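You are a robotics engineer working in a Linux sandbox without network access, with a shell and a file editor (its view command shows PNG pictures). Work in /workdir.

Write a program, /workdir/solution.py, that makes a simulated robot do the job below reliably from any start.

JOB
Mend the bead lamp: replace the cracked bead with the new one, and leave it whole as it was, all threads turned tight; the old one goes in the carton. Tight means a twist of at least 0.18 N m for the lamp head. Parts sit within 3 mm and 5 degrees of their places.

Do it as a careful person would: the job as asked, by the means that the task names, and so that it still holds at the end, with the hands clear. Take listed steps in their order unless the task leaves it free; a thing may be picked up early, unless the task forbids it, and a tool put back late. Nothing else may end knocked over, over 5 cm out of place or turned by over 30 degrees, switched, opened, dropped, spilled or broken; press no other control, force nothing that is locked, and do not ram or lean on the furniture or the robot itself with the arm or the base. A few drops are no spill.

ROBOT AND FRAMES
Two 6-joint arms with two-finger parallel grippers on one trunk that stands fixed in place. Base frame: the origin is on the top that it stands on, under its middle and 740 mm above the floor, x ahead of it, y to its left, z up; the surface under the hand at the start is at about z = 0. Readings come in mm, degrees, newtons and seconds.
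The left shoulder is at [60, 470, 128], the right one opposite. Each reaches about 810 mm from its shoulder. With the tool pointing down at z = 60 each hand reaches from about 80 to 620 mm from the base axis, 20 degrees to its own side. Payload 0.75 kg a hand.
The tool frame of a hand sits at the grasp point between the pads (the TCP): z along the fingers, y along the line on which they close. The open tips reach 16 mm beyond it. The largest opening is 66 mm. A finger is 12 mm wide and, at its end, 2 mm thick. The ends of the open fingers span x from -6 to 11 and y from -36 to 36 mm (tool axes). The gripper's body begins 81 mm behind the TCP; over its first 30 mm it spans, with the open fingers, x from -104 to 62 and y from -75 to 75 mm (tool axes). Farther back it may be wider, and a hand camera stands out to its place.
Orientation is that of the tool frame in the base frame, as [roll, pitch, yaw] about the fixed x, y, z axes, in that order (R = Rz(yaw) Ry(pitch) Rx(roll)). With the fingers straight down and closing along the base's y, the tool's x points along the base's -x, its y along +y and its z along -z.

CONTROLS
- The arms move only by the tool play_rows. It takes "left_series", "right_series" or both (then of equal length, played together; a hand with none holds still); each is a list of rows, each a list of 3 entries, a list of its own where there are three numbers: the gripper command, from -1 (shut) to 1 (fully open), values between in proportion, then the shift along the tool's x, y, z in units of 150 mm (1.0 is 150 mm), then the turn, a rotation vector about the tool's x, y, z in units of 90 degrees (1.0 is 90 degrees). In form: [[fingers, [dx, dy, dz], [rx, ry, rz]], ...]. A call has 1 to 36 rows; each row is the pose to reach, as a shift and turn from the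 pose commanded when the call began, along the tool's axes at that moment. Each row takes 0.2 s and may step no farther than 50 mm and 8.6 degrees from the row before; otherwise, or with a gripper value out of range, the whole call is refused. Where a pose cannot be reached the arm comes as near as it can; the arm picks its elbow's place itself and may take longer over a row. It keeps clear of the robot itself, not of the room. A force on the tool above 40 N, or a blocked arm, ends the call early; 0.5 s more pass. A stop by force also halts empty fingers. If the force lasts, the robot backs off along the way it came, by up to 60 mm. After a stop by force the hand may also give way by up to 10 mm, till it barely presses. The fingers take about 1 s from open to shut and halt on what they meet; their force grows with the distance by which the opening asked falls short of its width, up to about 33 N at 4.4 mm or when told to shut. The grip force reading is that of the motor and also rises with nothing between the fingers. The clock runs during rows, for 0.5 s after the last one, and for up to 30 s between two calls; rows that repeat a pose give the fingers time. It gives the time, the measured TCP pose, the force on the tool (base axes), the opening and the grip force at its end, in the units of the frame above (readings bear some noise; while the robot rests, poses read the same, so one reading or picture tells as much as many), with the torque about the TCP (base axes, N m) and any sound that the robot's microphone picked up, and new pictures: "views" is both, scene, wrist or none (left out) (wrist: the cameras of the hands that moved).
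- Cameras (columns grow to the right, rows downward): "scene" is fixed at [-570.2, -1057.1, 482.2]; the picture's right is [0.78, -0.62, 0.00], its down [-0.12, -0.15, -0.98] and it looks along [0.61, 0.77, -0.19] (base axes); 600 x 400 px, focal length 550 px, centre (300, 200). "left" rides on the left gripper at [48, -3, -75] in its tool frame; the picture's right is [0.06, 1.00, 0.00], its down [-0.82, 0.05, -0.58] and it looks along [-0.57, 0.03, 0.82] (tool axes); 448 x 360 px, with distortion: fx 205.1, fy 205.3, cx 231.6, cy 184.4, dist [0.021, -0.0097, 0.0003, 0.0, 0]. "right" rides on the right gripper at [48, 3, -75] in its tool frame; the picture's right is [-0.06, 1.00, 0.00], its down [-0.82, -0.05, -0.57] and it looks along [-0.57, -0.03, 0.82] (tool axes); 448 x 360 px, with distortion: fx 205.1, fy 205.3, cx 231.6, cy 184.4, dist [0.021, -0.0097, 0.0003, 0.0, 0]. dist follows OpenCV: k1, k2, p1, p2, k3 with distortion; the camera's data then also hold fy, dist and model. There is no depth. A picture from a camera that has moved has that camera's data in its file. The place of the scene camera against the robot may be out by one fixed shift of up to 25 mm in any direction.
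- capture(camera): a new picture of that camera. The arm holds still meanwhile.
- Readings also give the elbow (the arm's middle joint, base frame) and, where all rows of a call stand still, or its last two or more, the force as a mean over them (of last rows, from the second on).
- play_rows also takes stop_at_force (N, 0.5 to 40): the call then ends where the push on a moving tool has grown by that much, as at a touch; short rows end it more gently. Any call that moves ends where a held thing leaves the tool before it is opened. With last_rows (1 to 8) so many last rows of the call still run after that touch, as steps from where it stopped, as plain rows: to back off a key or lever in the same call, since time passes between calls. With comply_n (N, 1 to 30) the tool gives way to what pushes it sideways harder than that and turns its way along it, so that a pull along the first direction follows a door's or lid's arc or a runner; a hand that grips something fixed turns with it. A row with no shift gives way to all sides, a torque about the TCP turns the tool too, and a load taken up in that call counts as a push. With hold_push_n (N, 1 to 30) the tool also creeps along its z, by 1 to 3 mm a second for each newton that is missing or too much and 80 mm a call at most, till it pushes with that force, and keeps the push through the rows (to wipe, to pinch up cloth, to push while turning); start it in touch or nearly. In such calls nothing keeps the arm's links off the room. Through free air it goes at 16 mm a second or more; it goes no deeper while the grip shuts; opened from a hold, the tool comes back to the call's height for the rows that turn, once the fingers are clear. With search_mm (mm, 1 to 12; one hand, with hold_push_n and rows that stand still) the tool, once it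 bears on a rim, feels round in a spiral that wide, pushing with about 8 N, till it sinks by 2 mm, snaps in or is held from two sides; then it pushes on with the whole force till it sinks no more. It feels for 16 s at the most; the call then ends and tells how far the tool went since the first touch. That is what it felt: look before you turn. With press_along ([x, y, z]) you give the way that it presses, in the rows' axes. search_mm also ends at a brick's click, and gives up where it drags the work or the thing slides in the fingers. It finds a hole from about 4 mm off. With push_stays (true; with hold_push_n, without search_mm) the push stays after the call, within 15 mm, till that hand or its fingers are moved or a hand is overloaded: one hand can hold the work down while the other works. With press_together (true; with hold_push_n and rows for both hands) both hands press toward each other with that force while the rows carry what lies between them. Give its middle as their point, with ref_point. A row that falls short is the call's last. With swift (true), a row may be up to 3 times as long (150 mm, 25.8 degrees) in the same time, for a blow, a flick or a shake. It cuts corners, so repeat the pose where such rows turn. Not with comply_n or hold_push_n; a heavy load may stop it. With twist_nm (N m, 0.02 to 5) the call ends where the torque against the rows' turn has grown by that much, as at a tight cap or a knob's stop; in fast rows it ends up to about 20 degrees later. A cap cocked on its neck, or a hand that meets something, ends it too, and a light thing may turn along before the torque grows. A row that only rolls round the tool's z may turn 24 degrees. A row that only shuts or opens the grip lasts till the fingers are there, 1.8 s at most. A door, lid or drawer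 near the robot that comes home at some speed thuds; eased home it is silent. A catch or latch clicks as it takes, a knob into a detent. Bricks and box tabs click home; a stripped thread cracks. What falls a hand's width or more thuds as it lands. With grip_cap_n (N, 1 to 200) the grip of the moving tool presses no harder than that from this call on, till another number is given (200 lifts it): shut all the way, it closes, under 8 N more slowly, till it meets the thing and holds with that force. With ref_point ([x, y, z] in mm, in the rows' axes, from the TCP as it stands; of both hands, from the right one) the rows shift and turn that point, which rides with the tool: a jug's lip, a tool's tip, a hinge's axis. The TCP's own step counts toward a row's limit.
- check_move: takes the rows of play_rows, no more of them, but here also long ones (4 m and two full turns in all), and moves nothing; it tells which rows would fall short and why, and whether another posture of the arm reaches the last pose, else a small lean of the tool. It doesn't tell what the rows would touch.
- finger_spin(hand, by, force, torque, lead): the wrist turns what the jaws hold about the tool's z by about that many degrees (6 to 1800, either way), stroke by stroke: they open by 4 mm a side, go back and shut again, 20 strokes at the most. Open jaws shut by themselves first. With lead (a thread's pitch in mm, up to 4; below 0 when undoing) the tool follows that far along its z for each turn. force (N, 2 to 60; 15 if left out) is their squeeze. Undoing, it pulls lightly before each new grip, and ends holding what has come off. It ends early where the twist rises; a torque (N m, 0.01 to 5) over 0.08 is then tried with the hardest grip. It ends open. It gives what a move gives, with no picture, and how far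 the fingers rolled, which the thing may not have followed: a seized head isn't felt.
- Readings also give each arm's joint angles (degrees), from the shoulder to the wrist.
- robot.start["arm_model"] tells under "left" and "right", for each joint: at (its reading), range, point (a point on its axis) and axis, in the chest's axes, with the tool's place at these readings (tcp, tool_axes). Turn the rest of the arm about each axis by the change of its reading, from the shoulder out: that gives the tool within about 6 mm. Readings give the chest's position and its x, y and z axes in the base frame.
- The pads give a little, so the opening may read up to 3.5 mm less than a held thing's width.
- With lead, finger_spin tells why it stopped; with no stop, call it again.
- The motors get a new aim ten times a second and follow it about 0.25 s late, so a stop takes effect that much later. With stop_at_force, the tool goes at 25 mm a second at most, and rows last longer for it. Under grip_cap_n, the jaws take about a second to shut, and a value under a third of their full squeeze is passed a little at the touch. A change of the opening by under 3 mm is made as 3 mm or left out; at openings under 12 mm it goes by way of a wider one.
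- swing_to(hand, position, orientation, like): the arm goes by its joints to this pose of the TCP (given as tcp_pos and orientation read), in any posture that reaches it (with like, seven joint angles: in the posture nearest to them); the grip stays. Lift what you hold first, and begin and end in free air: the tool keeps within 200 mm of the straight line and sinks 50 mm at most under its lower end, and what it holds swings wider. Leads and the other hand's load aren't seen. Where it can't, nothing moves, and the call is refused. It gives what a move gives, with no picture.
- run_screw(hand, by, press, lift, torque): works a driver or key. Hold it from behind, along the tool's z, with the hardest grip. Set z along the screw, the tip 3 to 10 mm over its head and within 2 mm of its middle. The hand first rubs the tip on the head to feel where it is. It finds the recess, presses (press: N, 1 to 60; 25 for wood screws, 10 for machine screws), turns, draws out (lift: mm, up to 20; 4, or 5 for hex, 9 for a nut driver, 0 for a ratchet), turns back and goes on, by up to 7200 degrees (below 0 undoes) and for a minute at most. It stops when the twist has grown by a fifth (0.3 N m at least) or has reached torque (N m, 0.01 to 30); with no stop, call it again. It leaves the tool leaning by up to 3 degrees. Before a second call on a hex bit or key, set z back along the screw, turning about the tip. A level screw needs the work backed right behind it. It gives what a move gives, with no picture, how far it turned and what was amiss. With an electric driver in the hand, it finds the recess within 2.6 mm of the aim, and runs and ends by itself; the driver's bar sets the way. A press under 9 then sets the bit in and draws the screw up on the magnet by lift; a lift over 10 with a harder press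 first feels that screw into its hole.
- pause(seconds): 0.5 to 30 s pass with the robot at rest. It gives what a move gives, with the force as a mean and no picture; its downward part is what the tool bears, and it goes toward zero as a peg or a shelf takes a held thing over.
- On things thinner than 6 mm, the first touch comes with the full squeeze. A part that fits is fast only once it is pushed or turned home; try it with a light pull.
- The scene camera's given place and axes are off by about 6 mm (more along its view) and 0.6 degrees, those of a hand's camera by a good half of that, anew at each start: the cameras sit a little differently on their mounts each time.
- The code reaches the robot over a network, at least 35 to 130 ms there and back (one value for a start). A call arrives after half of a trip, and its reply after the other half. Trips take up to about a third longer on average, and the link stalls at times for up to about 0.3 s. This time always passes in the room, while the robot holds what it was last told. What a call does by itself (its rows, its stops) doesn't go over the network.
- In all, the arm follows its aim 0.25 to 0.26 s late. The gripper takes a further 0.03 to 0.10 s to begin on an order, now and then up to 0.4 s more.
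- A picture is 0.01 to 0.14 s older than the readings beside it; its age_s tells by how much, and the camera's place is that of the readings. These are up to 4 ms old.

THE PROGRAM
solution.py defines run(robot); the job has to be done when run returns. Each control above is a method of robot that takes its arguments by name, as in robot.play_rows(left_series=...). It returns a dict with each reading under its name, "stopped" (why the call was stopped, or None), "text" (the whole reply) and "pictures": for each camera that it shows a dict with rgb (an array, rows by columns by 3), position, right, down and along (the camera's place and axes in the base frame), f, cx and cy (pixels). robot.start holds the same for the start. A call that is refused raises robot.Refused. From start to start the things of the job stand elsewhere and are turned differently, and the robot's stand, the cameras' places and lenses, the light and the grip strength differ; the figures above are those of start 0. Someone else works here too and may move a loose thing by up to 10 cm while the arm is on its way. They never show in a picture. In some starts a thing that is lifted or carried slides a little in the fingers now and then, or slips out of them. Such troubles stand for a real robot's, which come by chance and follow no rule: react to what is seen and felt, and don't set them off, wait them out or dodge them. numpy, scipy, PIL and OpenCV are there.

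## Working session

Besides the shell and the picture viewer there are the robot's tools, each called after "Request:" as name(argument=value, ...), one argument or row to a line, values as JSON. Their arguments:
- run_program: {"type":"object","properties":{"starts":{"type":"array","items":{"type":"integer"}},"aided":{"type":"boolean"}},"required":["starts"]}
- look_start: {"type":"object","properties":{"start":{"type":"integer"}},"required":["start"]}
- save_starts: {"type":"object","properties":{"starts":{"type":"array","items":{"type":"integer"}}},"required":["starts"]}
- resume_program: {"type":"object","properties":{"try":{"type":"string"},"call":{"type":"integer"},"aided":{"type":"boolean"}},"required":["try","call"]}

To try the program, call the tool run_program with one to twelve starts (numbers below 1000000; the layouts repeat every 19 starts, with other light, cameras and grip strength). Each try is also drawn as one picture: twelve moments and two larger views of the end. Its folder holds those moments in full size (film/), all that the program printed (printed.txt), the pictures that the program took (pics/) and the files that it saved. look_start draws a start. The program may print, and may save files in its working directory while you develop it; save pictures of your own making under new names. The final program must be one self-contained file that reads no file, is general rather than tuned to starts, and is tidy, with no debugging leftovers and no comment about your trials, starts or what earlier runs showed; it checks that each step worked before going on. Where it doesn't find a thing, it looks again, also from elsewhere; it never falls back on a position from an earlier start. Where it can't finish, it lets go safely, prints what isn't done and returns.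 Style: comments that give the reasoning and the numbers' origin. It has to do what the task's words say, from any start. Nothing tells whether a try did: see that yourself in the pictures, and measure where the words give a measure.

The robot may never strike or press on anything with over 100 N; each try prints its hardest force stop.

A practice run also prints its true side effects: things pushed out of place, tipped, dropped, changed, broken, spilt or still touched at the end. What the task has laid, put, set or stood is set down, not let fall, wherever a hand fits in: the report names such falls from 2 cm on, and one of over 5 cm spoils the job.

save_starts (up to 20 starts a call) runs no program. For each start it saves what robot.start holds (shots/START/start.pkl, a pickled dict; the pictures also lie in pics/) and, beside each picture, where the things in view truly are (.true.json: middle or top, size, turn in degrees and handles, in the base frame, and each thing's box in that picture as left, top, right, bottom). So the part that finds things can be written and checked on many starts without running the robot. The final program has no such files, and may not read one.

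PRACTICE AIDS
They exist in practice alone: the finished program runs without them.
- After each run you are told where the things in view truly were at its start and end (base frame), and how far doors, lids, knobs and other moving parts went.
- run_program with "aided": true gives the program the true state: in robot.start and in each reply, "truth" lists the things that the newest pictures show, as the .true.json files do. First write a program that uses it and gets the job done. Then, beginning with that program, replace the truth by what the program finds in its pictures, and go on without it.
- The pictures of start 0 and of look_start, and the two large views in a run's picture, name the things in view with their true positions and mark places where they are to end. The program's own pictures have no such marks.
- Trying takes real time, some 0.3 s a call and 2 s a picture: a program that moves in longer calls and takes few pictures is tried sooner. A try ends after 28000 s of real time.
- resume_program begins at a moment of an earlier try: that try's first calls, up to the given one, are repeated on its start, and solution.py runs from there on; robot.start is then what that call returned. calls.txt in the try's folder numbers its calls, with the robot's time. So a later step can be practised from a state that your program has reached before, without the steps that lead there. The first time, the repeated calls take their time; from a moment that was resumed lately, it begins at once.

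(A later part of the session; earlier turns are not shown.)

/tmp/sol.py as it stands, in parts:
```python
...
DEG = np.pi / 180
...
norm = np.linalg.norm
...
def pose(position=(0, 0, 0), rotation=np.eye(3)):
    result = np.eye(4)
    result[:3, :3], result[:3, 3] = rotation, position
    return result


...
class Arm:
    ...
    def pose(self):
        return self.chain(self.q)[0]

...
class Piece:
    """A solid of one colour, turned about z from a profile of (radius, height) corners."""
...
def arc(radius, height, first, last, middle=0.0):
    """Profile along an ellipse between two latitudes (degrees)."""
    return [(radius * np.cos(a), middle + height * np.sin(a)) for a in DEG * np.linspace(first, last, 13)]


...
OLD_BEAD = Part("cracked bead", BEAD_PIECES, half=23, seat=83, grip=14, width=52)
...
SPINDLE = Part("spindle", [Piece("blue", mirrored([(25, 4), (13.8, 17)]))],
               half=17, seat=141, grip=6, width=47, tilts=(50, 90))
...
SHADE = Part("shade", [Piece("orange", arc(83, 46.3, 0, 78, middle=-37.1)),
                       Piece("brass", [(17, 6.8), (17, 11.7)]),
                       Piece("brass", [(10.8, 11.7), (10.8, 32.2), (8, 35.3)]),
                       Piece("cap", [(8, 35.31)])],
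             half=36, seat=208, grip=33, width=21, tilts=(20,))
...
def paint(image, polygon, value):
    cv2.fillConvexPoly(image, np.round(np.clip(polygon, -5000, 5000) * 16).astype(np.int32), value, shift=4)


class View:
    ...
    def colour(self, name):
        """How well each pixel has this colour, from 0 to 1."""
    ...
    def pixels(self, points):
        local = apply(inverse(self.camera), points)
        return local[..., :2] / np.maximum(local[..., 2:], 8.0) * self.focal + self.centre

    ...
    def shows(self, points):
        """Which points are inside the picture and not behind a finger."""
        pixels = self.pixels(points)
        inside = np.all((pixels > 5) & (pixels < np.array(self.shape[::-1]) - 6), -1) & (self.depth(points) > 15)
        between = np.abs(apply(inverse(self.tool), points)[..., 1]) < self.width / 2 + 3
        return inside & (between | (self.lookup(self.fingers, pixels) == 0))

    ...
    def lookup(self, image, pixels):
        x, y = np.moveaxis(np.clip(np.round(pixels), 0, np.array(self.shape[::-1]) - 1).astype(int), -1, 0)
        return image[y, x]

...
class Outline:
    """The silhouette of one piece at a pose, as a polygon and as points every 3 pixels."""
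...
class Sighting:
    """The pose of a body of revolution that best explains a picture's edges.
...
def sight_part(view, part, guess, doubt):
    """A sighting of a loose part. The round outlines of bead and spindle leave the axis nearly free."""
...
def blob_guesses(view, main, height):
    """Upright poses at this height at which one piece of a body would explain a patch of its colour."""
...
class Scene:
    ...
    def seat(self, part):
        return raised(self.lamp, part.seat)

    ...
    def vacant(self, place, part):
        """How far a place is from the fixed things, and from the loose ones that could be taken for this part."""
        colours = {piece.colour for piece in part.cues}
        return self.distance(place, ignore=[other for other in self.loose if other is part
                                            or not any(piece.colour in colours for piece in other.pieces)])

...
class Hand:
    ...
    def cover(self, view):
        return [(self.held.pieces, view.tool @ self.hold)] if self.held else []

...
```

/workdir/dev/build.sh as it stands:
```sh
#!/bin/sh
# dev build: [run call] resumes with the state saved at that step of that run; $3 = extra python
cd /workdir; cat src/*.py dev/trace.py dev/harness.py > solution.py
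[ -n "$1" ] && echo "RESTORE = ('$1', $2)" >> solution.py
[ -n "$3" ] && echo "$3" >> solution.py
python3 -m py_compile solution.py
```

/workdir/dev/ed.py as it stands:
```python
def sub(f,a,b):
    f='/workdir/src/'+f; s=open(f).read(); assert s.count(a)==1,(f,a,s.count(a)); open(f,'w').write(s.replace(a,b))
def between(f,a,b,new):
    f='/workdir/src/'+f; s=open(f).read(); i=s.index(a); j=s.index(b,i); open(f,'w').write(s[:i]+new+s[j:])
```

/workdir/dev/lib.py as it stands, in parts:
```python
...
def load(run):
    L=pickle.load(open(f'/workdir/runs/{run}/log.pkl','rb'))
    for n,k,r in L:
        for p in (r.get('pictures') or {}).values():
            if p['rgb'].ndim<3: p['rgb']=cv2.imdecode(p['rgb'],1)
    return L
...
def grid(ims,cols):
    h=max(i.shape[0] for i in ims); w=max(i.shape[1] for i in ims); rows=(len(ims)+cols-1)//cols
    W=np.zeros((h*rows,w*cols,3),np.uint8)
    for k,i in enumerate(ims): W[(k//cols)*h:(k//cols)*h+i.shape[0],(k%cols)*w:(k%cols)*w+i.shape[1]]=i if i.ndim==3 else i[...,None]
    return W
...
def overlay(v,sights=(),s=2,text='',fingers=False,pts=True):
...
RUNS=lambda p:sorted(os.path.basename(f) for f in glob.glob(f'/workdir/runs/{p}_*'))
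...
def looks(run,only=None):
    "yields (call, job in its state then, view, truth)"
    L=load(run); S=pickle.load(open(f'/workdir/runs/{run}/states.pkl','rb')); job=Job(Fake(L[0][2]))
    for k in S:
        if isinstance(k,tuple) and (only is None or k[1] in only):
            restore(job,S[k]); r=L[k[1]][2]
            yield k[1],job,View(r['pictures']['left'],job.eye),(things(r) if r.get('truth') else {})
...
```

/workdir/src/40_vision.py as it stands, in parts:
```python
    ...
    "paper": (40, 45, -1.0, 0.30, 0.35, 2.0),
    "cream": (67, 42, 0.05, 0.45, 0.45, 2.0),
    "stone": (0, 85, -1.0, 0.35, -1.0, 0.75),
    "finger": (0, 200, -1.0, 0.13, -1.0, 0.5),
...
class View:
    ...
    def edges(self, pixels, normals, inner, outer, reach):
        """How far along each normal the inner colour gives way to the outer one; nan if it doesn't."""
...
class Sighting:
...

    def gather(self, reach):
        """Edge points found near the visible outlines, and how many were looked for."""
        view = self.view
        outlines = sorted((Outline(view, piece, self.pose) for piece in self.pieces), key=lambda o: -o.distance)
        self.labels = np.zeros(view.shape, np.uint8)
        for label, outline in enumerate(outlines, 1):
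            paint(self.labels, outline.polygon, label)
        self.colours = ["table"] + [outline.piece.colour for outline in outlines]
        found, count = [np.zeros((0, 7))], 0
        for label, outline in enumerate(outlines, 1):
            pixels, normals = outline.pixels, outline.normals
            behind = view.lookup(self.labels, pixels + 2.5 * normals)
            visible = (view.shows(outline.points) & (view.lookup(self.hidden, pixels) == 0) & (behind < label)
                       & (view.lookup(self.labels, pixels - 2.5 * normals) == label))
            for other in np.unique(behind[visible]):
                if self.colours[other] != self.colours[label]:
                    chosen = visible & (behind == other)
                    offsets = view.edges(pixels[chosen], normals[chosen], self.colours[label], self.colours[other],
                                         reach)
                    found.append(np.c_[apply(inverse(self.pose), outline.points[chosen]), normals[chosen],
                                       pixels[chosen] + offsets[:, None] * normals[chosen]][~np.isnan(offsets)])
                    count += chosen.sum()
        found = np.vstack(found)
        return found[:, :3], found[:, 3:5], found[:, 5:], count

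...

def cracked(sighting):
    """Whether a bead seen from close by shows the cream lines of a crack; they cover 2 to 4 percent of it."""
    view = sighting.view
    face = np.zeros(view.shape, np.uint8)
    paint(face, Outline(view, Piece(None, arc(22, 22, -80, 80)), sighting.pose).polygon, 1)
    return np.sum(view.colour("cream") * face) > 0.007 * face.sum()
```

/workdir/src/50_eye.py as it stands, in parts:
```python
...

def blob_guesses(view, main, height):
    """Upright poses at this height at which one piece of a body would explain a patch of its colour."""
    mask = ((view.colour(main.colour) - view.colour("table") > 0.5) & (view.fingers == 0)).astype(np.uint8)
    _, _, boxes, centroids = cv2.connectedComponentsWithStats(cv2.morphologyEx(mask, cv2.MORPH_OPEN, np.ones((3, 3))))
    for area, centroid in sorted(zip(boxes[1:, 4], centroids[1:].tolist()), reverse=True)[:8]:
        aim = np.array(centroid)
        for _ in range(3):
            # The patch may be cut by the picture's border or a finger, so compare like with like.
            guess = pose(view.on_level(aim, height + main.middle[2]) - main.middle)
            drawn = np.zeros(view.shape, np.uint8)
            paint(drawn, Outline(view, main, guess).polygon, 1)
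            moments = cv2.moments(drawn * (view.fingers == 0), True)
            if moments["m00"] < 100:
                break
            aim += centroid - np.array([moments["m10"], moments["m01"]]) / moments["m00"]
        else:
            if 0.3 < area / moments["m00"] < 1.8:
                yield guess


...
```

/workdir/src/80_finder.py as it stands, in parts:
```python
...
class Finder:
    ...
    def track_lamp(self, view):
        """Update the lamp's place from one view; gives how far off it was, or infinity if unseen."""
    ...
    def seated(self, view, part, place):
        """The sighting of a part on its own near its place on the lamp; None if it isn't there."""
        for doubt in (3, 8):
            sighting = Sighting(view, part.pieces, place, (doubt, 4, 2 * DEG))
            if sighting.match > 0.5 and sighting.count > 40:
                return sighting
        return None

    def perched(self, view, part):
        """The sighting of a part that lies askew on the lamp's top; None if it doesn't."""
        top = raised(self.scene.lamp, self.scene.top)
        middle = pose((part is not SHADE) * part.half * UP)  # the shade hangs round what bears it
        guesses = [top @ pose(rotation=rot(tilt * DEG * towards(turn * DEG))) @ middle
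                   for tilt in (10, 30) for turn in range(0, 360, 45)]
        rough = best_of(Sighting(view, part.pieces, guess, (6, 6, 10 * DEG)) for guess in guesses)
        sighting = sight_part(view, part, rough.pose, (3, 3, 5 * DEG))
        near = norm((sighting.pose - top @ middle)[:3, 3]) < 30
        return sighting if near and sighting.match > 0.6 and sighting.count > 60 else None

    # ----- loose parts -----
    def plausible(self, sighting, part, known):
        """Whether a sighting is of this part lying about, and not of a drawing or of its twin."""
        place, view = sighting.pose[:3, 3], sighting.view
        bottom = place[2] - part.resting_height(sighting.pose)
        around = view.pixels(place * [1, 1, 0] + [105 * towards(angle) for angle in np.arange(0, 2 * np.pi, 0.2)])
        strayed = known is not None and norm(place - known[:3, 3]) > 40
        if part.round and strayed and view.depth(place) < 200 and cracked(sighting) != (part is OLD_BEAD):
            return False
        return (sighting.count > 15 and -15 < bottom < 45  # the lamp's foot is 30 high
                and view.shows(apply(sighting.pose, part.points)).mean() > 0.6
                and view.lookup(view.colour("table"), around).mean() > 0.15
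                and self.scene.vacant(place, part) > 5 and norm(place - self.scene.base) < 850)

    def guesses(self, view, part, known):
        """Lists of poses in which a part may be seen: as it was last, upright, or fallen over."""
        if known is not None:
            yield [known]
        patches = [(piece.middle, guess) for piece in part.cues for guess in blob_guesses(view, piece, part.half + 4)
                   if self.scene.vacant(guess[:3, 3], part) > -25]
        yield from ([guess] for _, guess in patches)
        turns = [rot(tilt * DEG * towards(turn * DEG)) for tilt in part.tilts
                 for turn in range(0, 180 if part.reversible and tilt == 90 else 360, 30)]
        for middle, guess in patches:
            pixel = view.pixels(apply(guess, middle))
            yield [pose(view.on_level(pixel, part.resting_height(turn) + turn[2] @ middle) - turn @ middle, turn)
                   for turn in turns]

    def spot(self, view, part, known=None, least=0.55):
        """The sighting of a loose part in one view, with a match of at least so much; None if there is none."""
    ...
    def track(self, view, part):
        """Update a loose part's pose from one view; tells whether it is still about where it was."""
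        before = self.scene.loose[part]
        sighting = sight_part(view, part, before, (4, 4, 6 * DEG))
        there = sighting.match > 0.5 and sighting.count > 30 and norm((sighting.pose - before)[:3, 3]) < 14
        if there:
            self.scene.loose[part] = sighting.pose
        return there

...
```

```bash
cd /workdir && ls -la /tmp/R.pkl; cat > /tmp/c1.py <<'EOF'
exec(open('/workdir/dev/lib.py').read())
R=pickle.load(open('/tmp/R.pkl','rb'))
print(len(R))
import collections
print(collections.Counter((r[2],r[3],r[6] is not None) for r in R))
r=[r for r in R if r[6] is not None][0]
print([getattr(x,'shape',x) for x in r[6]])
EOF
python3 /tmp/c1.py; ls runs | tail -30
```

```text
-rw-r--r-- 1 agent agent 73580128 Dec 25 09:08 /tmp/R.pkl
2150
Counter({('seated', 'lamp head', False): 451, ('track', 'new bead', True): 203, ('track', 'lamp head', False): 150, ('track', 'shade', False): 144, ('spot', 'shade', False): 135, ('track', 'disc', False): 135, ('track', 'spindle', False): 126, ('spot', 'new bead', True): 109, ('seated', 'disc', False): 91, ('seated', 'spindle', False): 88, ('seated', 'shade', False): 84, ('spot', 'lamp head', False): 83, ('spot', 'disc', False): 63, ('spot', 'spindle', False): 58, ('spot', 'new bead', False): 53, ('seated', 'cracked bead', True): 51, ('track', 'cracked bead', True): 44, ('seated', 'new bead', True): 39, ('spot', 'cracked bead', False): 23, ('spot', 'cracked bead', True): 17, ('perched', 'shade', False): 2, ('perched', 'disc', False): 1})
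[(106, 104, 3), (106, 104), (106, 104), (106, 104), (), (106, 104, 3)]
018_start82
018_start83
018_start84
018_start85
018_start86
018_start87
018_start88
018_start89
019_start77
020_start87
021_start85
022_start84
023_start82
024_start82
025_start84
026_start85
027_start87
028_start77
029_start100
029_start101
029_start90
029_start91
029_start92
029_start93
029_start94
029_start95
029_start96
029_start97
029_start98
029_start99
```

```bash
cd /workdir && cat > /tmp/c2.py <<'EOF'
exec(open('/workdir/dev/lib.py').read())
R=[r for r in pickle.load(open('/tmp/R.pkl','rb')) if r[6] is not None]
rows=[]
for r in R:
    hsv,face,fing,cream,depth,rgb=r[6]
    f=(face>0)
    old=np.sum(cream*f)/f.sum()
    g=f&(fing==0)
    sat=hsv[...,1]; val=hsv[...,2]; hue=hsv[...,0]
    # pale lines: red channel stands out against its surroundings
    red=rgb[...,0].astype(np.float32)
    size=int(np.sqrt(f.sum()/np.pi)*0.35)|1
    top=cv2.morphologyEx(red,cv2.MORPH_TOPHAT,cv2.getStructuringElement(cv2.MORPH_ELLIPSE,(size,size)))
    rows.append((r[3]=='cracked bead',old,np.mean(top[f]>0.12),np.mean(top[f]>0.2),np.mean((sat<0.3)[f]),r[0],r[1],r[2],depth))
for k,name in ((1,'cream'),(2,'top.12'),(3,'top.2'),(4,'sat<.3')):
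    for c in (True,False):
        v=np.array([x[k] for x in rows if x[0]==c and x[7]!='seated'])
        print(name,'cracked' if c else 'new',len(v),np.percentile(v,[0,2,5,10,25,50,75,90,95,98,100])*100)
bad=sorted([ (x[1],i) for i,x in enumerate(rows) if x[0] and x[7]!='seated'])[:16]
bad2=sorted([ (-x[1],i) for i,x in enumerate(rows) if not x[0] and x[7]!='seated'])[:16]
ims=[]
for _,i in bad+bad2:
    rgb=R[i][6][5]; im=cv2.resize((rgb[...,::-1]*255).astype(np.uint8),(200,200),interpolation=cv2.INTER_CUBIC)
    cv2.putText(im,'%s %d %.1f %.1f'%(rows[i][5][-6:],rows[i][6],rows[i][1]*100,rows[i][2]*100),(2,12),0,.4,(0,0,255),1)
    ims.append(im)
cv2.imwrite('/tmp/cr.png',grid(ims,8))
EOF
python3 /tmp/c2.py
```

```text
cream cracked 61 [0.33 0.42 0.72 0.95 1.23 1.62 2.13 3.03 3.94 4.04 4.42]
cream new 312 [0.   0.   0.   0.   0.   0.   0.   0.   0.   0.02 0.11]
top.12 cracked 61 [ 6.72  9.49  9.69 10.51 11.17 11.93 13.15 13.71 15.06 15.43 16.54]
top.12 new 312 [ 0.97  1.9   2.13  2.47  3.06  3.88  5.57  7.    8.72 10.04 11.59]
top.2 cracked 61 [ 5.58  5.9   6.01  6.54  7.23  7.86  8.74 10.66 10.98 11.3  11.87]
top.2 new 312 [0.06 0.89 1.05 1.26 1.5  1.98 2.49 2.83 3.27 3.64 6.01]
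sat<.3 cracked 61 [ 5.18  5.55  5.67  5.97  6.53  7.68 10.3  13.14 19.3  19.79 20.87]
sat<.3 new 312 [ 0.18  0.52  0.55  0.56  1.    1.5   2.07  3.    3.46  6.3  16.86]
```

View /tmp/cr.png

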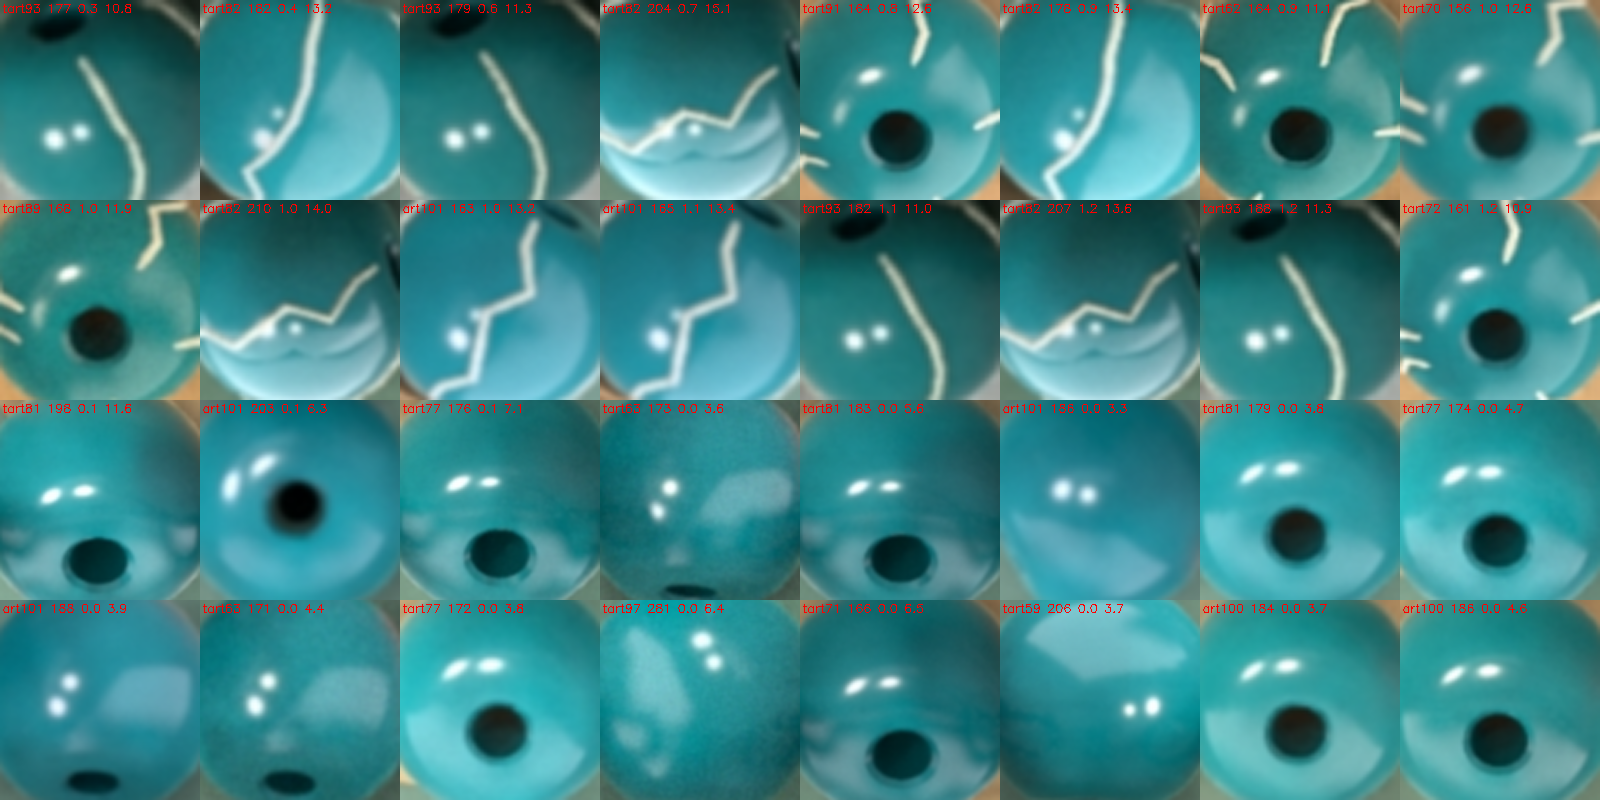

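```bash
cd /workdir && cat > /tmp/c3.py <<'EOF'
exec(open('/workdir/dev/lib.py').read())
R=[r for r in pickle.load(open('/tmp/R.pkl','rb')) if r[6] is not None and r[2]!='seated']
# add the failing ones
for n,job,v,T in looks('029_start95',only=(153,157)):
    t=T.get('cracked bead'); print(n,t)
    for g in blob_guesses(v,OLD_BEAD.pieces[0],27):
        s=Sighting(v,OLD_BEAD.pieces,g,(10,10,8*DEG)); s=sight_part(v,OLD_BEAD,s.pose,(4,4,10*DEG))
        print(s.match,s.pose[:3,3],v.depth(s.pose[:3,3]))
        if s.match>.5 and v.depth(s.pose[:3,3])<200:
            face=np.zeros(v.shape,np.uint8); paint(face,Outline(v,Piece(None,arc(22,22,-80,80)),s.pose).polygon,1)
            x,y,w,h=cv2.boundingRect(face); sl=np.s_[max(0,y-10):y+h+10,max(0,x-10):x+w+10]
            R.append(('029_start95',n,'spot','cracked bead',1,1,(v.hsv[sl],face[sl],v.fingers[sl],v.colour('cream')[sl],v.depth(s.pose[:3,3]),v.rgb[sl])))
pickle.dump(R,open('/tmp/R2.pkl','wb'))
EOF
python3 /tmp/c3.py
cat > /tmp/c4.py <<'EOF'
exec(open('/workdir/dev/lib.py').read())
R=pickle.load(open('/tmp/R2.pkl','rb'))
def feats(px):
    hsv,face,fing,cream,depth,rgb=px
    f=(face>0); h,s,v=cv2.split(hsv)
    bal=cv2.cvtColor(hsv,cv2.COLOR_HSV2RGB); red=np.ascontiguousarray(bal[...,0])
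    out={'cream':np.sum(cream*f)/f.sum()}
    for size in (7,9,11):
        top=cv2.morphologyEx(red,cv2.MORPH_TOPHAT,np.ones((size,size)))
        for th in (.15,.2,.25):
            m=(top>th)
            out['top%d %.2f'%(size,th)]=m[f].mean()
            out['top%d %.2f warm'%(size,th)]=(m&(bal[...,1]>bal[...,2]+.01))[f].mean()
    return out
F=[feats(r[6]) for r in R]; c=np.array([r[3]=='cracked bead' for r in R])
for k in F[0]:
    v=np.array([f[k] for f in F])*100
    print('%-16s'%k,'cracked',np.percentile(v[c],[0,3,10,50]),'95:',v[-2:],' new',np.percentile(v[~c],[50,90,98,100]))
ims=[cv2.resize((r[6][5][...,::-1]*255).astype(np.uint8),(300,300),interpolation=cv2.INTER_CUBIC) for r in R[-2:]]
cv2.imwrite('/tmp/cr.png',grid(ims,2))
EOF
python3 /tmp/c4.py
```

```text
153 {'name': 'cracked bead', 'centre': [335.0, 279.0, 26.0], 'size': [54.0, 51.0, 46.0], 'yaw': 49.0, 'tilt': 159, 'foot_top_z': [-7.0, 59.0]}
0.8552631578947368 [335.47 274.34  27.07] 155.8512877519096
157 {'name': 'cracked bead', 'centre': [335.0, 279.0, 26.0], 'size': [54.0, 51.0, 46.0], 'yaw': 49.0, 'tilt': 159, 'foot_top_z': [-7.0, 59.0]}
0.7012987012987013 [335.72 273.17  23.39] 153.54961508708277
cream            cracked [0.16 0.31 0.82 1.61] 95: [0.2  0.16]  new [0.   0.   0.02 0.11]
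top7 0.15        cracked [5.91 6.27 6.67 7.9 ] 95: [8.07 8.36]  new [1.81 2.65 3.41 5.45]
top7 0.15 warm   cracked [3.93 4.16 4.43 6.63] 95: [7.66 7.79]  new [0.16 1.24 2.04 2.6 ]
top7 0.20        cracked [4.95 5.28 5.45 6.59] 95: [7.05 7.29]  new [1.42 2.14 2.86 4.53]
top7 0.20 warm   cracked [3.55 3.62 4.02 6.04] 95: [6.98 7.16]  new [0.15 1.19 1.83 2.38]
top7 0.25        cracked [4.13 4.42 4.61 5.48] 95: [6.16 6.59]  new [1.14 1.79 2.36 3.59]
top7 0.25 warm   cracked [3.15 3.34 3.57 4.98] 95: [6.16 6.56]  new [0.13 1.1  1.64 2.16]
top9 0.15        cracked [6.06 7.12 7.72 9.45] 95: [8.62 9.26]  new [2.59 3.57 4.48 6.79]
top9 0.15 warm   cracked [4.04 4.24 4.67 7.24] 95: [8.   8.36]  new [0.16 1.31 2.3  3.18]
top9 0.20        cracked [5.37 5.84 6.19 7.5 ] 95: [7.39 7.83]  new [1.66 2.69 3.57 5.43]
top9 0.20 warm   cracked [3.75 3.81 4.14 6.52] 95: [7.25 7.63]  new [0.16 1.28 2.05 2.57]
top9 0.25        cracked [4.52 5.05 5.37 6.32] 95: [6.57 7.09]  new [1.38 2.21 2.9  4.76]
top9 0.25 warm   cracked [3.32 3.44 3.78 5.64] 95: [6.57 7.06]  new [0.15 1.22 1.86 2.41]
top11 0.15       cracked [ 6.28  8.26  8.86 10.92] 95: [ 9.27 10.26]  new [3.69 5.55 6.75 9.62]
top11 0.15 warm  cracked [4.2  4.37 4.78 7.5 ] 95: [8.28 8.79]  new [0.16 1.37 2.33 3.45]
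top11 0.20       cracked [5.73 6.06 6.63 8.26] 95: [7.87 8.26]  new [2.05 3.08 4.04 6.52]
top11 0.20 warm  cracked [3.83 3.92 4.31 6.68] 95: [7.59 7.96]  new [0.16 1.3  2.16 3.03]
top11 0.25       cracked [4.89 5.28 5.62 6.81] 95: [6.87 7.16]  new [1.59 2.46 3.17 5.31]
top11 0.25 warm  cracked [3.43 3.54 3.96 5.88] 95: [6.84 7.13]  new [0.15 1.24 1.99 2.54]
```

View /tmp/cr.png

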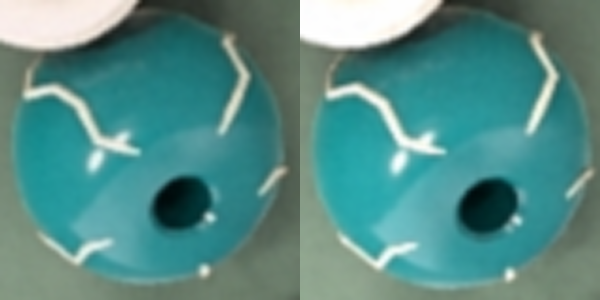

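```bash
cd /workdir && cat > /tmp/c5.py <<'EOF'
exec(open('/workdir/dev/lib.py').read())
ims=[]
for n,job,v,T in looks('029_start90',only=(36,38,44)):
    print(n,T.get('dome shade'),T.get('small board'))
    ims.append(overlay(v,s=1,text=str(n)))
    g=lambda m:(np.clip(m,0,1)*255).astype(np.uint8)
    ims+= [g(v.colour('orange')), g(v.colour('orange')-v.colour('card')), g((v.hsv[...,0]-5)/40)]
    for name in ('dome shade','small board'):
        if name in T:
            c=np.array(T[name]['centre']); 
            for d in ([40,0,0],[-40,0,0],[0,40,0],[0,-40,0]):
                p=v.pixels(c+d); print('  ',name,p,v.lookup(v.hsv,p))
cv2.imwrite('/tmp/cr.png',grid(ims,4))
EOF
python3 /tmp/c5.py
```

```text
36 {'name': 'dome shade', 'centre': [296.0, 590.0, 41.0], 'size': [164.0, 164.0, 72.0], 'yaw': 31.0, 'tilt': 3, 'foot_top_z': [-2.0, 83.0]} {'name': 'small board', 'centre': [275.0, 494.0, 4.0], 'size': [110.0, 110.0, 8.0], 'yaw': -79.0, 'tilt': 0, 'foot_top_z': [0.0, 8.0]}
   dome shade [165.34 138.86] [23.76  0.73  1.01]
   dome shade [206.94  82.74] [21.66  0.79  0.97]
   dome shade [213.21 136.13] [17.48  0.6   0.93]
   dome shade [151.6  86.4] [22.28  0.49  1.01]
   small board [107.94  57.12] [35.53  0.4   0.94]
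   small board [142.56 -18.6 ] [33.6   0.43  0.84]
   small board [158.73  53.47] [24.09  0.81  1.02]
   small board [ 83.3 -13.6] [34.5   0.42  0.89]
38 {'name': 'dome shade', 'centre': [296.0, 590.0, 41.0], 'size': [164.0, 164.0, 72.0], 'yaw': 31.0, 'tilt': 3, 'foot_top_z': [-2.0, 83.0]} {'name': 'small board', 'centre': [275.0, 494.0, 4.0], 'size': [110.0, 110.0, 8.0], 'yaw': -79.0, 'tilt': 0, 'foot_top_z': [0.0, 8.0]}
   dome shade [183.58 135.36] [23.71  0.72  0.91]
   dome shade [214.31  95.71] [21.47  0.79  0.87]
   dome shade [218.29 133.11] [18.08  0.62  0.81]
   dome shade [175.9   98.44] [22.41  0.51  0.92]
   small board [143.57  77.54] [35.74  0.41  0.84]
   small board [171.11  28.83] [33.69  0.43  0.78]
   small board [179.69  74.83] [24.19  0.81  0.91]
   small board [130.97  32.16] [36.73  0.39  0.84]
44 {'name': 'dome shade', 'centre': [296.0, 590.0, 41.0], 'size': [164.0, 164.0, 72.0], 'yaw': 31.0, 'tilt': 3, 'foot_top_z': [-2.0, 83.0]} {'name': 'small board', 'centre': [275.0, 494.0, 4.0], 'size': [110.0, 110.0, 8.0], 'yaw': -79.0, 'tilt': 0, 'foot_top_z': [0.0, 8.0]}
   dome shade [197.32 133.33] [23.16  0.73  0.95]
   dome shade [238.17  63.85] [20.51  0.74  0.92]
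   dome shade [247.65 123.31] [20.    0.76  0.88]
   dome shade [180.16  77.41] [22.78  0.59  0.96]
   small board [131.9   56.95] [35.45  0.41  0.88]
   small board [161.21 -31.83] [33.56  0.44  0.76]
   small board [182.39  44.18] [24.09  0.83  0.96]
   small board [103.06 -14.34] [34.67  0.42  0.83]
```

View /tmp/cr.png

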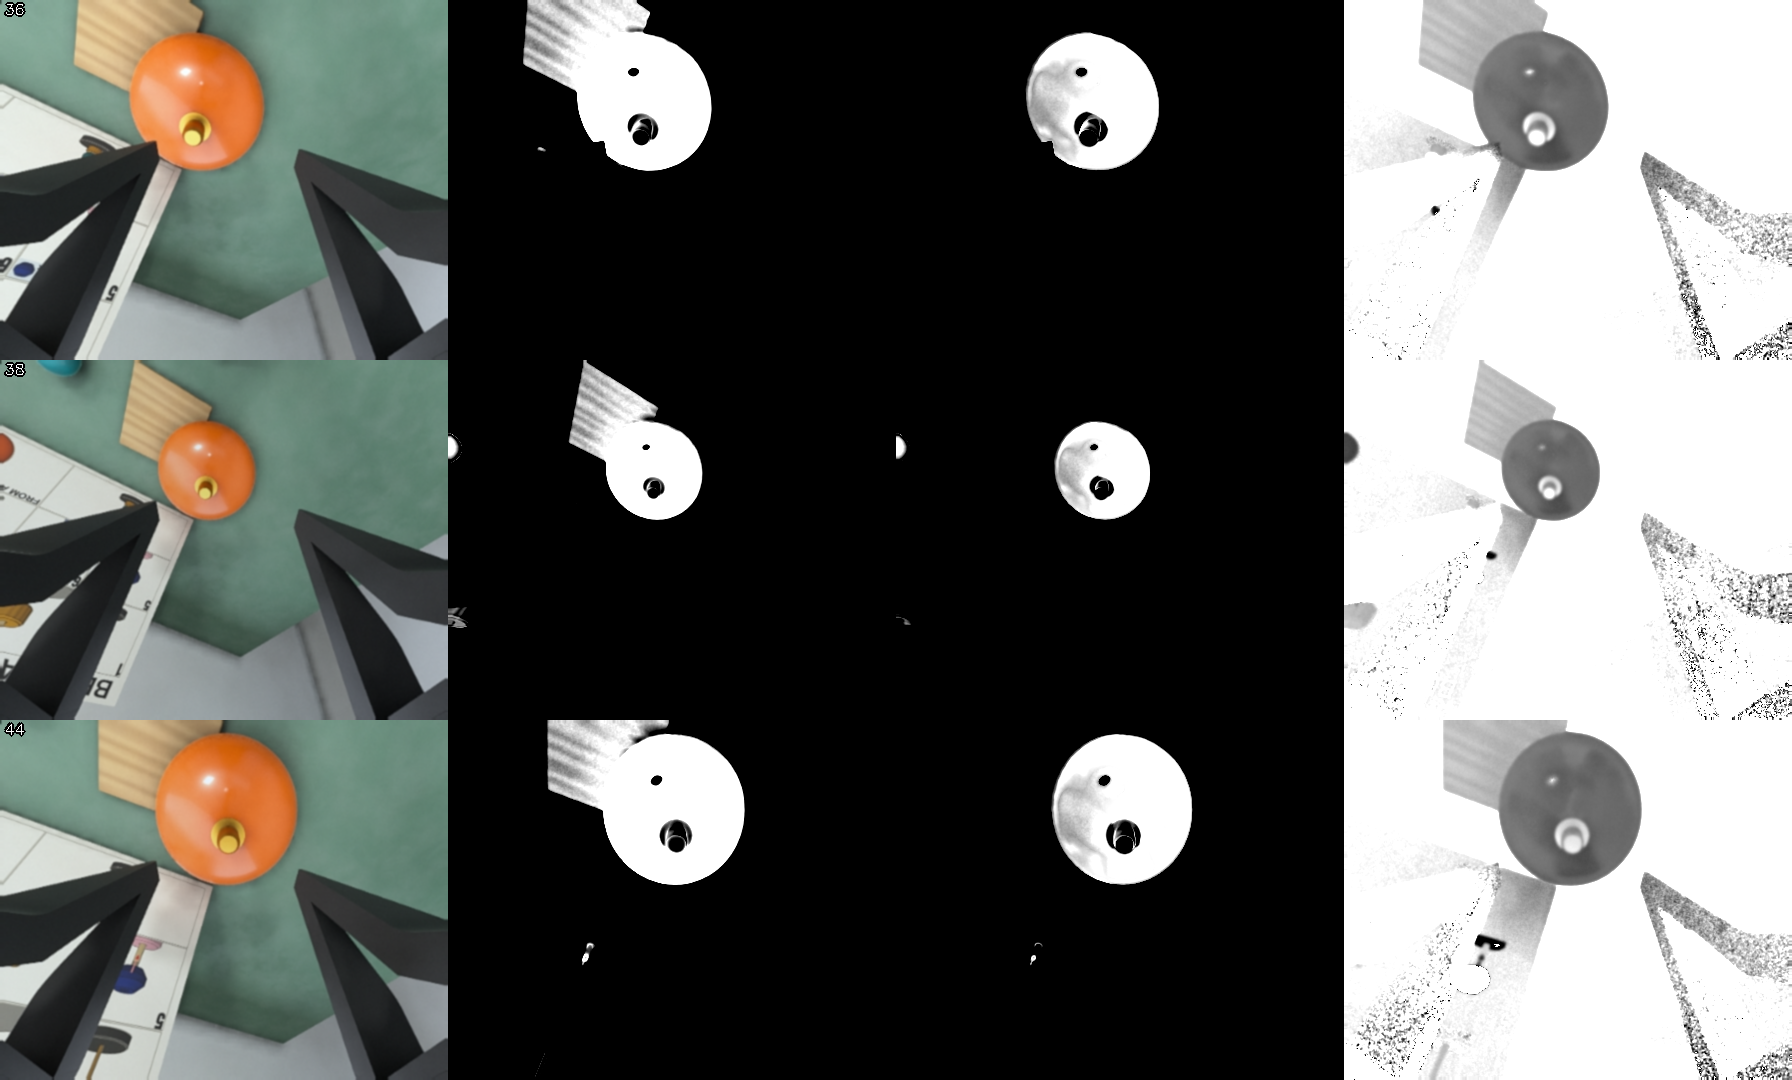

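```bash
cd /workdir && cat > /tmp/c6.py <<'EOF'
exec(open('/workdir/dev/lib.py').read())
from multiprocessing import Pool
def one(run):
    H=[];B=[];S=[];SB=[]
    try:
      for n,job,v,T in looks(run):
        t=T.get('dome shade')
        if t and job.surveyed:
            fr = job.scene.loose.get(SHADE)
            if fr is None and SHADE in job.scene.stack: fr=job.scene.seat(SHADE)
            if job.hand.held is SHADE: fr=v.tool@job.hand.hold
            if fr is not None and v.depth(fr[:3,3])>30:
                s=Sighting(v,SHADE.pieces,fr,(4,4,4*DEG),job.hand.cover(v) if job.hand.held is not SHADE else ())
                if s.match>.75 and s.count>60:
                    m=cv2.erode(((s.labels==s.colours.index('orange'))&(v.fingers==0)&(s.hidden==0)).astype(np.uint8),np.ones((5,5)))>0
                    if m.sum()>500: H.append(np.percentile((v.hsv[...,0][m]+180)%360-180,[5,50,95])); S.append(np.percentile(v.hsv[...,1][m],[5,50,95]))
        t=T.get('small board')
        if t:
            P=np.array(t['centre'])+np.array([[x,y,4] for x in range(-20,21,5) for y in range(-20,21,5)])
            if v.shows(P).all():
                px=v.lookup(v.hsv,v.pixels(P)); px=px[(px[:,0]>27)&(px[:,0]<50)]
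                if len(px)>70: B.append(np.percentile(px[:,0],[5,50,95])); SB.append(np.median(px[:,1]))
    except Exception as e: return run,repr(e)
    H=np.array(H);B=np.array(B)
    return run,'shade lo %.0f med %.0f..%.0f hi %.0f/%.0f sat %.2f | board lo %.0f med %.0f sat %.2f'%(H[:,0].min(),H[:,1].min(),H[:,1].max(),np.median(H[:,2]),H[:,2].max(),np.median(np.array(S)[:,0]),np.median(B[:,0]) if len(B) else 0,np.median(B[:,1]) if len(B) else 0,np.median(SB) if len(B) else 0)
with Pool(8) as p:
    for r in p.imap(one,RUNS('016')+RUNS('017')+RUNS('018')+RUNS('029')): print(*r)
EOF
OMP_NUM_THREADS=1 python3 /tmp/c6.py
```

```text
016_start21 shade lo 18 med 22..25 hi 29/37 sat 0.28 | board lo 35 med 36 sat 0.44
016_start40 shade lo 18 med 21..25 hi 27/35 sat 0.32 | board lo 35 med 36 sat 0.44
016_start57 shade lo 19 med 21..25 hi 26/51 sat 0.43 | board lo 35 med 36 sat 0.44
016_start58 shade lo 18 med 21..26 hi 26/35 sat 0.40 | board lo 35 med 36 sat 0.42
016_start59 shade lo 16 med 20..25 hi 25/32 sat 0.43 | board lo 33 med 34 sat 0.45
016_start60 shade lo 17 med 21..25 hi 24/29 sat 0.34 | board lo 34 med 35 sat 0.44
016_start61 shade lo 17 med 20..23 hi 24/30 sat 0.42 | board lo 35 med 35 sat 0.42
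016_start62 shade lo 17 med 20..22 hi 23/32 sat 0.45 | board lo 34 med 36 sat 0.44
016_start63 shade lo 17 med 20..23 hi 24/28 sat 0.38 | board lo 33 med 34 sat 0.43
016_start64 shade lo 17 med 19..24 hi 24/36 sat 0.44 | board lo 34 med 35 sat 0.44
016_start65 shade lo 18 med 20..28 hi 25/37 sat 0.37 | board lo 33 med 35 sat 0.45
016_start78 shade lo 17 med 20..25 hi 24/39 sat 0.47 | board lo 34 med 35 sat 0.45
017_start60 shade lo 17 med 21..23 hi 24/28 sat 0.47 | board lo 34 med 35 sat 0.44
017_start66 shade lo 17 med 20..23 hi 24/25 sat 0.50 | board lo 35 med 36 sat 0.44
017_start67 shade lo 17 med 20..25 hi 24/32 sat 0.38 | board lo 34 med 35 sat 0.43
017_start68 shade lo 17 med 20..23 hi 23/31 sat 0.44 | board lo 34 med 35 sat 0.44
017_start69 shade lo 18 med 21..28 hi 29/44 sat 0.37 | board lo 34 med 35 sat 0.43
017_start70 shade lo 19 med 21..24 hi 25/35 sat 0.38 | board lo 35 med 36 sat 0.43
017_start71 shade lo 16 med 20..25 hi 24/37 sat 0.45 | board lo 34 med 35 sat 0.44
017_start72 shade lo 17 med 20..26 hi 24/30 sat 0.46 | board lo 35 med 35 sat 0.45
017_start73 shade lo 17 med 20..25 hi 24/32 sat 0.42 | board lo 34 med 35 sat 0.43
017_start74 shade lo 18 med 21..23 hi 24/26 sat 0.40 | board lo 33 med 34 sat 0.43
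017_start75 shade lo 17 med 20..22 hi 24/30 sat 0.49 | board lo 34 med 35 sat 0.42
017_start79 shade lo 17 med 20..25 hi 24/73 sat 0.50 | board lo 35 med 39 sat 0.26
018_start76 shade lo 18 med 21..28 hi 28/74 sat 0.31 | board lo 35 med 36 sat 0.43
018_start77 shade lo 19 med 22..26 hi 28/32 sat 0.40 | board lo 35 med 36 sat 0.42
018_start80 shade lo 17 med 20..26 hi 25/39 sat 0.43 | board lo 35 med 36 sat 0.42
018_start81 shade lo 16 med 20..26 hi 24/32 sat 0.44 | board lo 34 med 35 sat 0.43
018_start82 shade lo 22 med 25..27 hi 37/40 sat 0.23 | board lo 36 med 37 sat 0.42
018_start83 shade lo 16 med 18..23 hi 24/48 sat 0.44 | board lo 34 med 35 sat 0.44
018_start84 shade lo 18 med 20..25 hi 24/28 sat 0.42 | board lo 34 med 35 sat 0.43
018_start85 shade lo 20 med 23..33 hi 38/65 sat 0.23 | board lo 35 med 37 sat 0.42
018_start86 shade lo 16 med 19..26 hi 24/33 sat 0.40 | board lo 34 med 35 sat 0.43
018_start87 shade lo 18 med 21..23 hi 25/27 sat 0.32 | board lo 35 med 36 sat 0.43
018_start88 shade lo 17 med 20..23 hi 24/26 sat 0.53 | board lo 33 med 34 sat 0.42
018_start89 shade lo 17 med 20..27 hi 26/33 sat 0.40 | board lo 34 med 35 sat 0.44
029_start100 shade lo 18 med 20..29 hi 26/36 sat 0.32 | board lo 35 med 36 sat 0.44
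029_start101 shade lo 17 med 20..23 hi 23/29 sat 0.45 | board lo 34 med 35 sat 0.43
029_start90 shade lo 17 med 22..23 hi 26/26 sat 0.34 | board lo 33 med 34 sat 0.43
029_start91 shade lo 19 med 22..32 hi 31/73 sat 0.30 | board lo 35 med 36 sat 0.46
029_start92 shade lo 20 med 23..24 hi 30/31 sat 0.28 | board lo 35 med 36 sat 0.41
029_start93 shade lo 19 med 22..23 hi 24/27 sat 0.34 | board lo 0 med 0 sat 0.00
029_start94 shade lo -4 med 19..23 hi 23/43 sat 0.48 | board lo 34 med 35 sat 0.43
029_start95 shade lo 19 med 21..26 hi 25/34 sat 0.50 | board lo 0 med 0 sat 0.00
029_start96 shade lo 18 med 21..28 hi 26/36 sat 0.41 | board lo 35 med 35 sat 0.43
029_start97 shade lo 17 med 20..26 hi 26/32 sat 0.34 | board lo 35 med 36 sat 0.44
029_start98 shade lo 17 med 20..26 hi 25/31 sat 0.49 | board lo 34 med 35 sat 0.45
029_start99 shade lo 17 med 19..22 hi 23/28 sat 0.42 | board lo 34 med 35 sat 0.43
```

```bash
cd /workdir && cp -r src dev/src_029 && cat > /tmp/e1.py <<'EOF'
exec(open('/workdir/dev/ed.py').read())
sub('40_vision.py','''    "cream": (67, 42, 0.05, 0.45, 0.45, 2.0),\n''','')
s=open('/workdir/src/40_vision.py').read(); i=s.index('def cracked(sighting):')
s=s[:i]+'''def pale_lines(sighting):
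    """The share of a bead, seen from close by, that is pale and under 7 pixels wide.

    The lamps' two glints make that up to 4.5 percent, cracks 5 percent or more. Teal has
    next to no red, so they stand out best in that.
    """
    view = sighting.view
    face = np.zeros(view.shape, np.uint8)
    paint(face, Outline(view, Piece(None, arc(22, 22, -80, 80)), sighting.pose).polygon, 1)
    thin = cv2.morphologyEx(np.ascontiguousarray(view.rgb[..., 0]), cv2.MORPH_TOPHAT, np.ones((7, 7))) > 0.2
    return np.sum(thin * face) / max(face.sum(), 1)
'''
open('/workdir/src/40_vision.py','w').write(s)
sub('40_vision.py','''    def gather(self, reach):
''','''    def convincing(self, match, count):
        """Whether so much of the outline, of so many points, lies on edges, round the body's own colour.

        One part's outline can fit another's edges. Glints and shadows take up to three quarters of a colour.
        """
        colour = self.pieces[0].colour
        face = (self.labels == self.colours.index(colour)) & (self.view.fingers == 0)
        return self.match > match and self.count > count and np.sum(self.view.colour(colour)[face]) > 0.15 * face.sum()

    def gather(self, reach):
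''')
sub('80_finder.py','''            if sighting.match > 0.5 and sighting.count > 40:
''','''            if sighting.convincing(0.5, 40):
''')
sub('80_finder.py','''        return sighting if near and sighting.match > 0.6 and sighting.count > 60 else None
''','''        return sighting if near and sighting.convincing(0.6, 60) else None
''')
sub('80_finder.py','''        if part.round and strayed and view.depth(place) < 200 and cracked(sighting) != (part is OLD_BEAD):
            return False
        return (sighting.count > 15 and -15 < bottom < 45  # the lamp's foot is 30 high
''','''        if part.round and strayed and view.depth(place) < 200:
            if pale_lines(sighting) < 0.035 if part is OLD_BEAD else pale_lines(sighting) > 0.05:
                return False
        return (sighting.convincing(0, 15) and -15 < bottom < 45  # the lamp's foot is 30 high
''')
sub('80_finder.py','''        there = sighting.match > 0.5 and sighting.count > 30 and norm((sighting.pose - before)[:3, 3]) < 14
''','''        there = sighting.convincing(0.5, 30) and norm((sighting.pose - before)[:3, 3]) < 14
''')
between('50_eye.py','def blob_guesses','        aim = np.array(centroid)','''def patches(view, colour):
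    """Areas and centroids of the largest patches of a colour."""
    # An orange patch may run into the board or the carton, whose hue is near it in bright light.
    for rival in ("table", "card") if colour == "orange" else ("table",):
        mask = ((view.colour(colour) - view.colour(rival) > 0.5) & (view.fingers == 0)).astype(np.uint8)
        mask = cv2.morphologyEx(mask, cv2.MORPH_OPEN, np.ones((3, 3)))
        _, _, boxes, centroids = cv2.connectedComponentsWithStats(mask)
        yield from sorted(zip(boxes[1:, 4], centroids[1:].tolist()), reverse=True)[:8]


def blob_guesses(view, main, height):
    """Upright poses at this height at which one piece of a body would explain a patch of its colour."""
    for area, centroid in patches(view, main.colour):
''')
sub('80_finder.py','''        patches = [(piece.middle, guess) for piece in part.cues for guess in blob_guesses(view, piece, part.half + 4)
                   if self.scene.vacant(guess[:3, 3], part) > -25]
        yield from ([guess] for _, guess in patches)
''','''        blobs = [(piece.middle, guess) for piece in part.cues for guess in blob_guesses(view, piece, part.half + 4)
                 if self.scene.vacant(guess[:3, 3], part) > -25]
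        yield from ([guess] for _, guess in blobs)
''')
sub('80_finder.py','for middle, guess in patches:','for middle, guess in blobs:')
EOF
python3 /tmp/e1.py; awk 'length>120' src/*.py
cat > /tmp/c7.py <<'EOF'
exec(open('/workdir/dev/lib.py').read())
R=pickle.load(open('/tmp/R2.pkl','rb'))
v=np.array([np.sum((cv2.morphologyEx(np.ascontiguousarray(r[6][5][...,0]),cv2.MORPH_TOPHAT,np.ones((7,7)))>.2)*r[6][1])/r[6][1].sum() for r in R])*100
c=np.array([r[3]=='cracked bead' for r in R]); print(np.percentile(v[c],[0,3,10,50]),np.percentile(v[~c],[50,90,98,100]))
for n,job,v,T in looks('029_start90',only=(36,38,44)):
    s=job.finder.spot(v,SHADE,None,.45); print(n,s and (s.match,s.pose[:3,3]))
for n,job,v,T in looks('029_start95',only=(153,157)):
    job.scene.loose.pop(OLD_BEAD,None)
    s=job.finder.spot(v,OLD_BEAD,pose([0,0,0]),.45); print(n,s and (s.match,s.pose[:3,3],pale_lines(s)))
for n,job,v,T in looks('029_start96',only=(241,243)):
    job.finder.track_lamp(v)
    s=job.finder.seated(v,SPINDLE,job.scene.seat(SPINDLE)); print(n,s and (s.match,s.pose[:3,3]))
EOF
python3 /tmp/c7.py; cat dev/replay.py; cat dev/trace.py | head -60
```

```text
[5.08 5.23 5.51 6.53] [1.42 2.13 2.85 4.58]
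36 (np.float64(0.9709302325581395), array([299.21, 606.62,  37.12]))
38 (np.float64(1.0), array([299.07, 606.76,  35.04]))
44 (np.float64(1.0), array([298.87, 605.69,  37.47]))
153 (np.float64(0.8552631578947368), array([335.47, 274.34,  27.07]), np.float64(0.07147742818057455))
157 (np.float64(0.7012987012987013), array([335.72, 273.17,  23.39]), np.float64(0.07559107559107558))
241 None
243 None
import sys,glob
src=''.join(open(f).read() for f in sorted(glob.glob('/workdir/src/*.py'))+['/workdir/dev/trace.py','/workdir/dev/harness.py'])
open('/tmp/sol.py','w').write(src); exec(compile(src,'/tmp/sol.py','exec'))
REPLAY=(sys.argv[1],int(sys.argv[2]) if len(sys.argv)>2 else 10**6); OFFLINE=True
class R:
    start=None
    class Refused(Exception): pass
run(R())


# ---- development tracing (not part of the final program) ----
import functools as _ft
_T = {'new bead': 'bead', 'cracked bead': 'cracked bead', 'disc': 'pink disc', 'spindle': 'blue spindle', 'lamp head': 'lamp head', 'shade': 'dome shade'}
_LOG = []
def _say(*a):
    _LOG.append('[%d %.0f] ' % (ROBOT.n, ROBOT.clock) + ' '.join(str(np.round(x, 2).tolist()) if isinstance(x, (np.ndarray, float, np.floating)) else str(x) for x in a))
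def _true(name):
    t = ROBOT.thing(_T.get(name, name))
    return '-' if t is None else '%s t%s' % (t.get('centre'), t.get('tilt'))
def _desc(a):
    if isinstance(a, Part): return a.name
    if isinstance(a, Sighting): return 'S(%.2f n%d %s ax%s)' % (a.match, a.count, np.round(a.pose[:3, 3], 1).tolist(), np.round(a.pose[:3, 2], 3).tolist())
    if isinstance(a, np.ndarray): return np.round(a[:3, 3] if a.shape == (4, 4) else a, 1).tolist() if a.size <= 3 or a.shape == (4, 4) else '.'
    if isinstance(a, (float, np.floating)): return round(float(a), 2)
    if isinstance(a, (bool, np.bool_, int, str)) or a is None: return a
    return '.'
def _wrap(cls, name, extra=None, enter=False):
    f = getattr(cls, name)
    @_ft.wraps(f)
    def g(self, *a, **k):
        if enter: _say('>>', name, *[_desc(x) for x in a])
        try: r = f(self, *a, **k)
        except Trouble as e:
            _say('  !!', name, e); raise
        if not enter: _say('  ', name, *[_desc(x) for x in a], *['%s=%s' % (i, _desc(x)) for i, x in k.items()], '->', _desc(r), *(extra(self, r, *a) if extra else ()))
        return r
    setattr(cls, name, g)
for _n in 'fetch pick_up park set_down discard straddle take_off thread enter crown unscrew tighten check recover lift_off retrieve unload comes_off'.split(): _wrap(Job, _n, enter=True)
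for _n in 'survey calibrate find find_lamp find_carton'.split(): _wrap(Finder, _n, enter=True)
_at = lambda s, *a: ('at', s.arm.pose[:3, 3], 'F', s.arm.force)
_wrap(Hand, 'slide', _at); _wrap(Hand, 'feel_for_hole', _at); _wrap(Hand, 'press', _at); _wrap(Hand, 'travel', lambda s, *a: ('q', np.round(s.arm.q / DEG)) + _at(s)[:2]); _wrap(Hand, 'shut_on', lambda s, *a: ('w', s.arm.width))
_wrap(Finder, 'perched', lambda s, r, v, p: (_true(p.name),))
_wrap(Arm, 'settle', lambda s, *a: ('at', s.pose[:3, 3]))
_wrap(Hand, 'measure_hold', lambda s, *a: (s.hold[:3, 3], 'ax', s.hold[:3, 2], 'at', s.load_pose[:3, 3], _true(s.held.name)))
_wrap(Finder, 'spot_lamp', lambda s, *a: (_true('lamp foot'),)); _wrap(Finder, 'spot', lambda s, r, v, p, *a: (_true(p.name),))
_wrap(Finder, 'seated', lambda s, r, v, p, *a: (_true(p.name),)); _wrap(Finder, 'track', lambda s, r, v, p: (s.scene.loose[p][:3, 3], s.scene.loose[p][:3, 2], _true(p.name)))
_wrap(Job, 'turn_head', lambda s, *a: ('turned', s.turned / DEG, 'M', s.arm.torque[2], 'at', s.arm.pose[:3, 3], 'F', s.arm.force, _true('lamp foot'), (ROBOT.thing('lamp foot') or {}).get('yaw'), _true('lamp head')))
_wrap(Scene, 'match', lambda s, r, *a: (r[0][:2, 3], bearing(r[0][:3, 0]) / DEG, float(r[1]), float(r[2])))
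_wrap(Eye, 'calibrate', lambda s, r: (s.errors[:6] / DEG, s.errors[6:9], 'chi', np.round(r)[-8:]))
_Sinit = Sighting.__init__
def _sinit(s, *a, **k):
    _Sinit(s, *a, **k)
    if __import__('sys')._getframe(1).f_code.co_name == 'check': _say('   check', _desc(s), _true('lamp foot'), _true('shade'))
Sighting.__init__ = _sinit
_take = Arm.take_readings
def _tk(s, reply):
    _take(s, reply); s.force = np.array(reply[s.side + "_wrist_force"]); s.torque = np.array(reply[s.side + "_wrist_torque"])
Arm.take_readings = _tk
```

```bash
cd /workdir && dev/build.sh "" "" "$(cat dev/drops.py; echo 'DROP = 0.011; LIMIT = 1800')" && python3 dev/replay.py 017_start66 2>&1 | tail -5
```

```text
ended at 128
real 7 s, cpu 8 s, clock 215, calls 128, pictures 39
```

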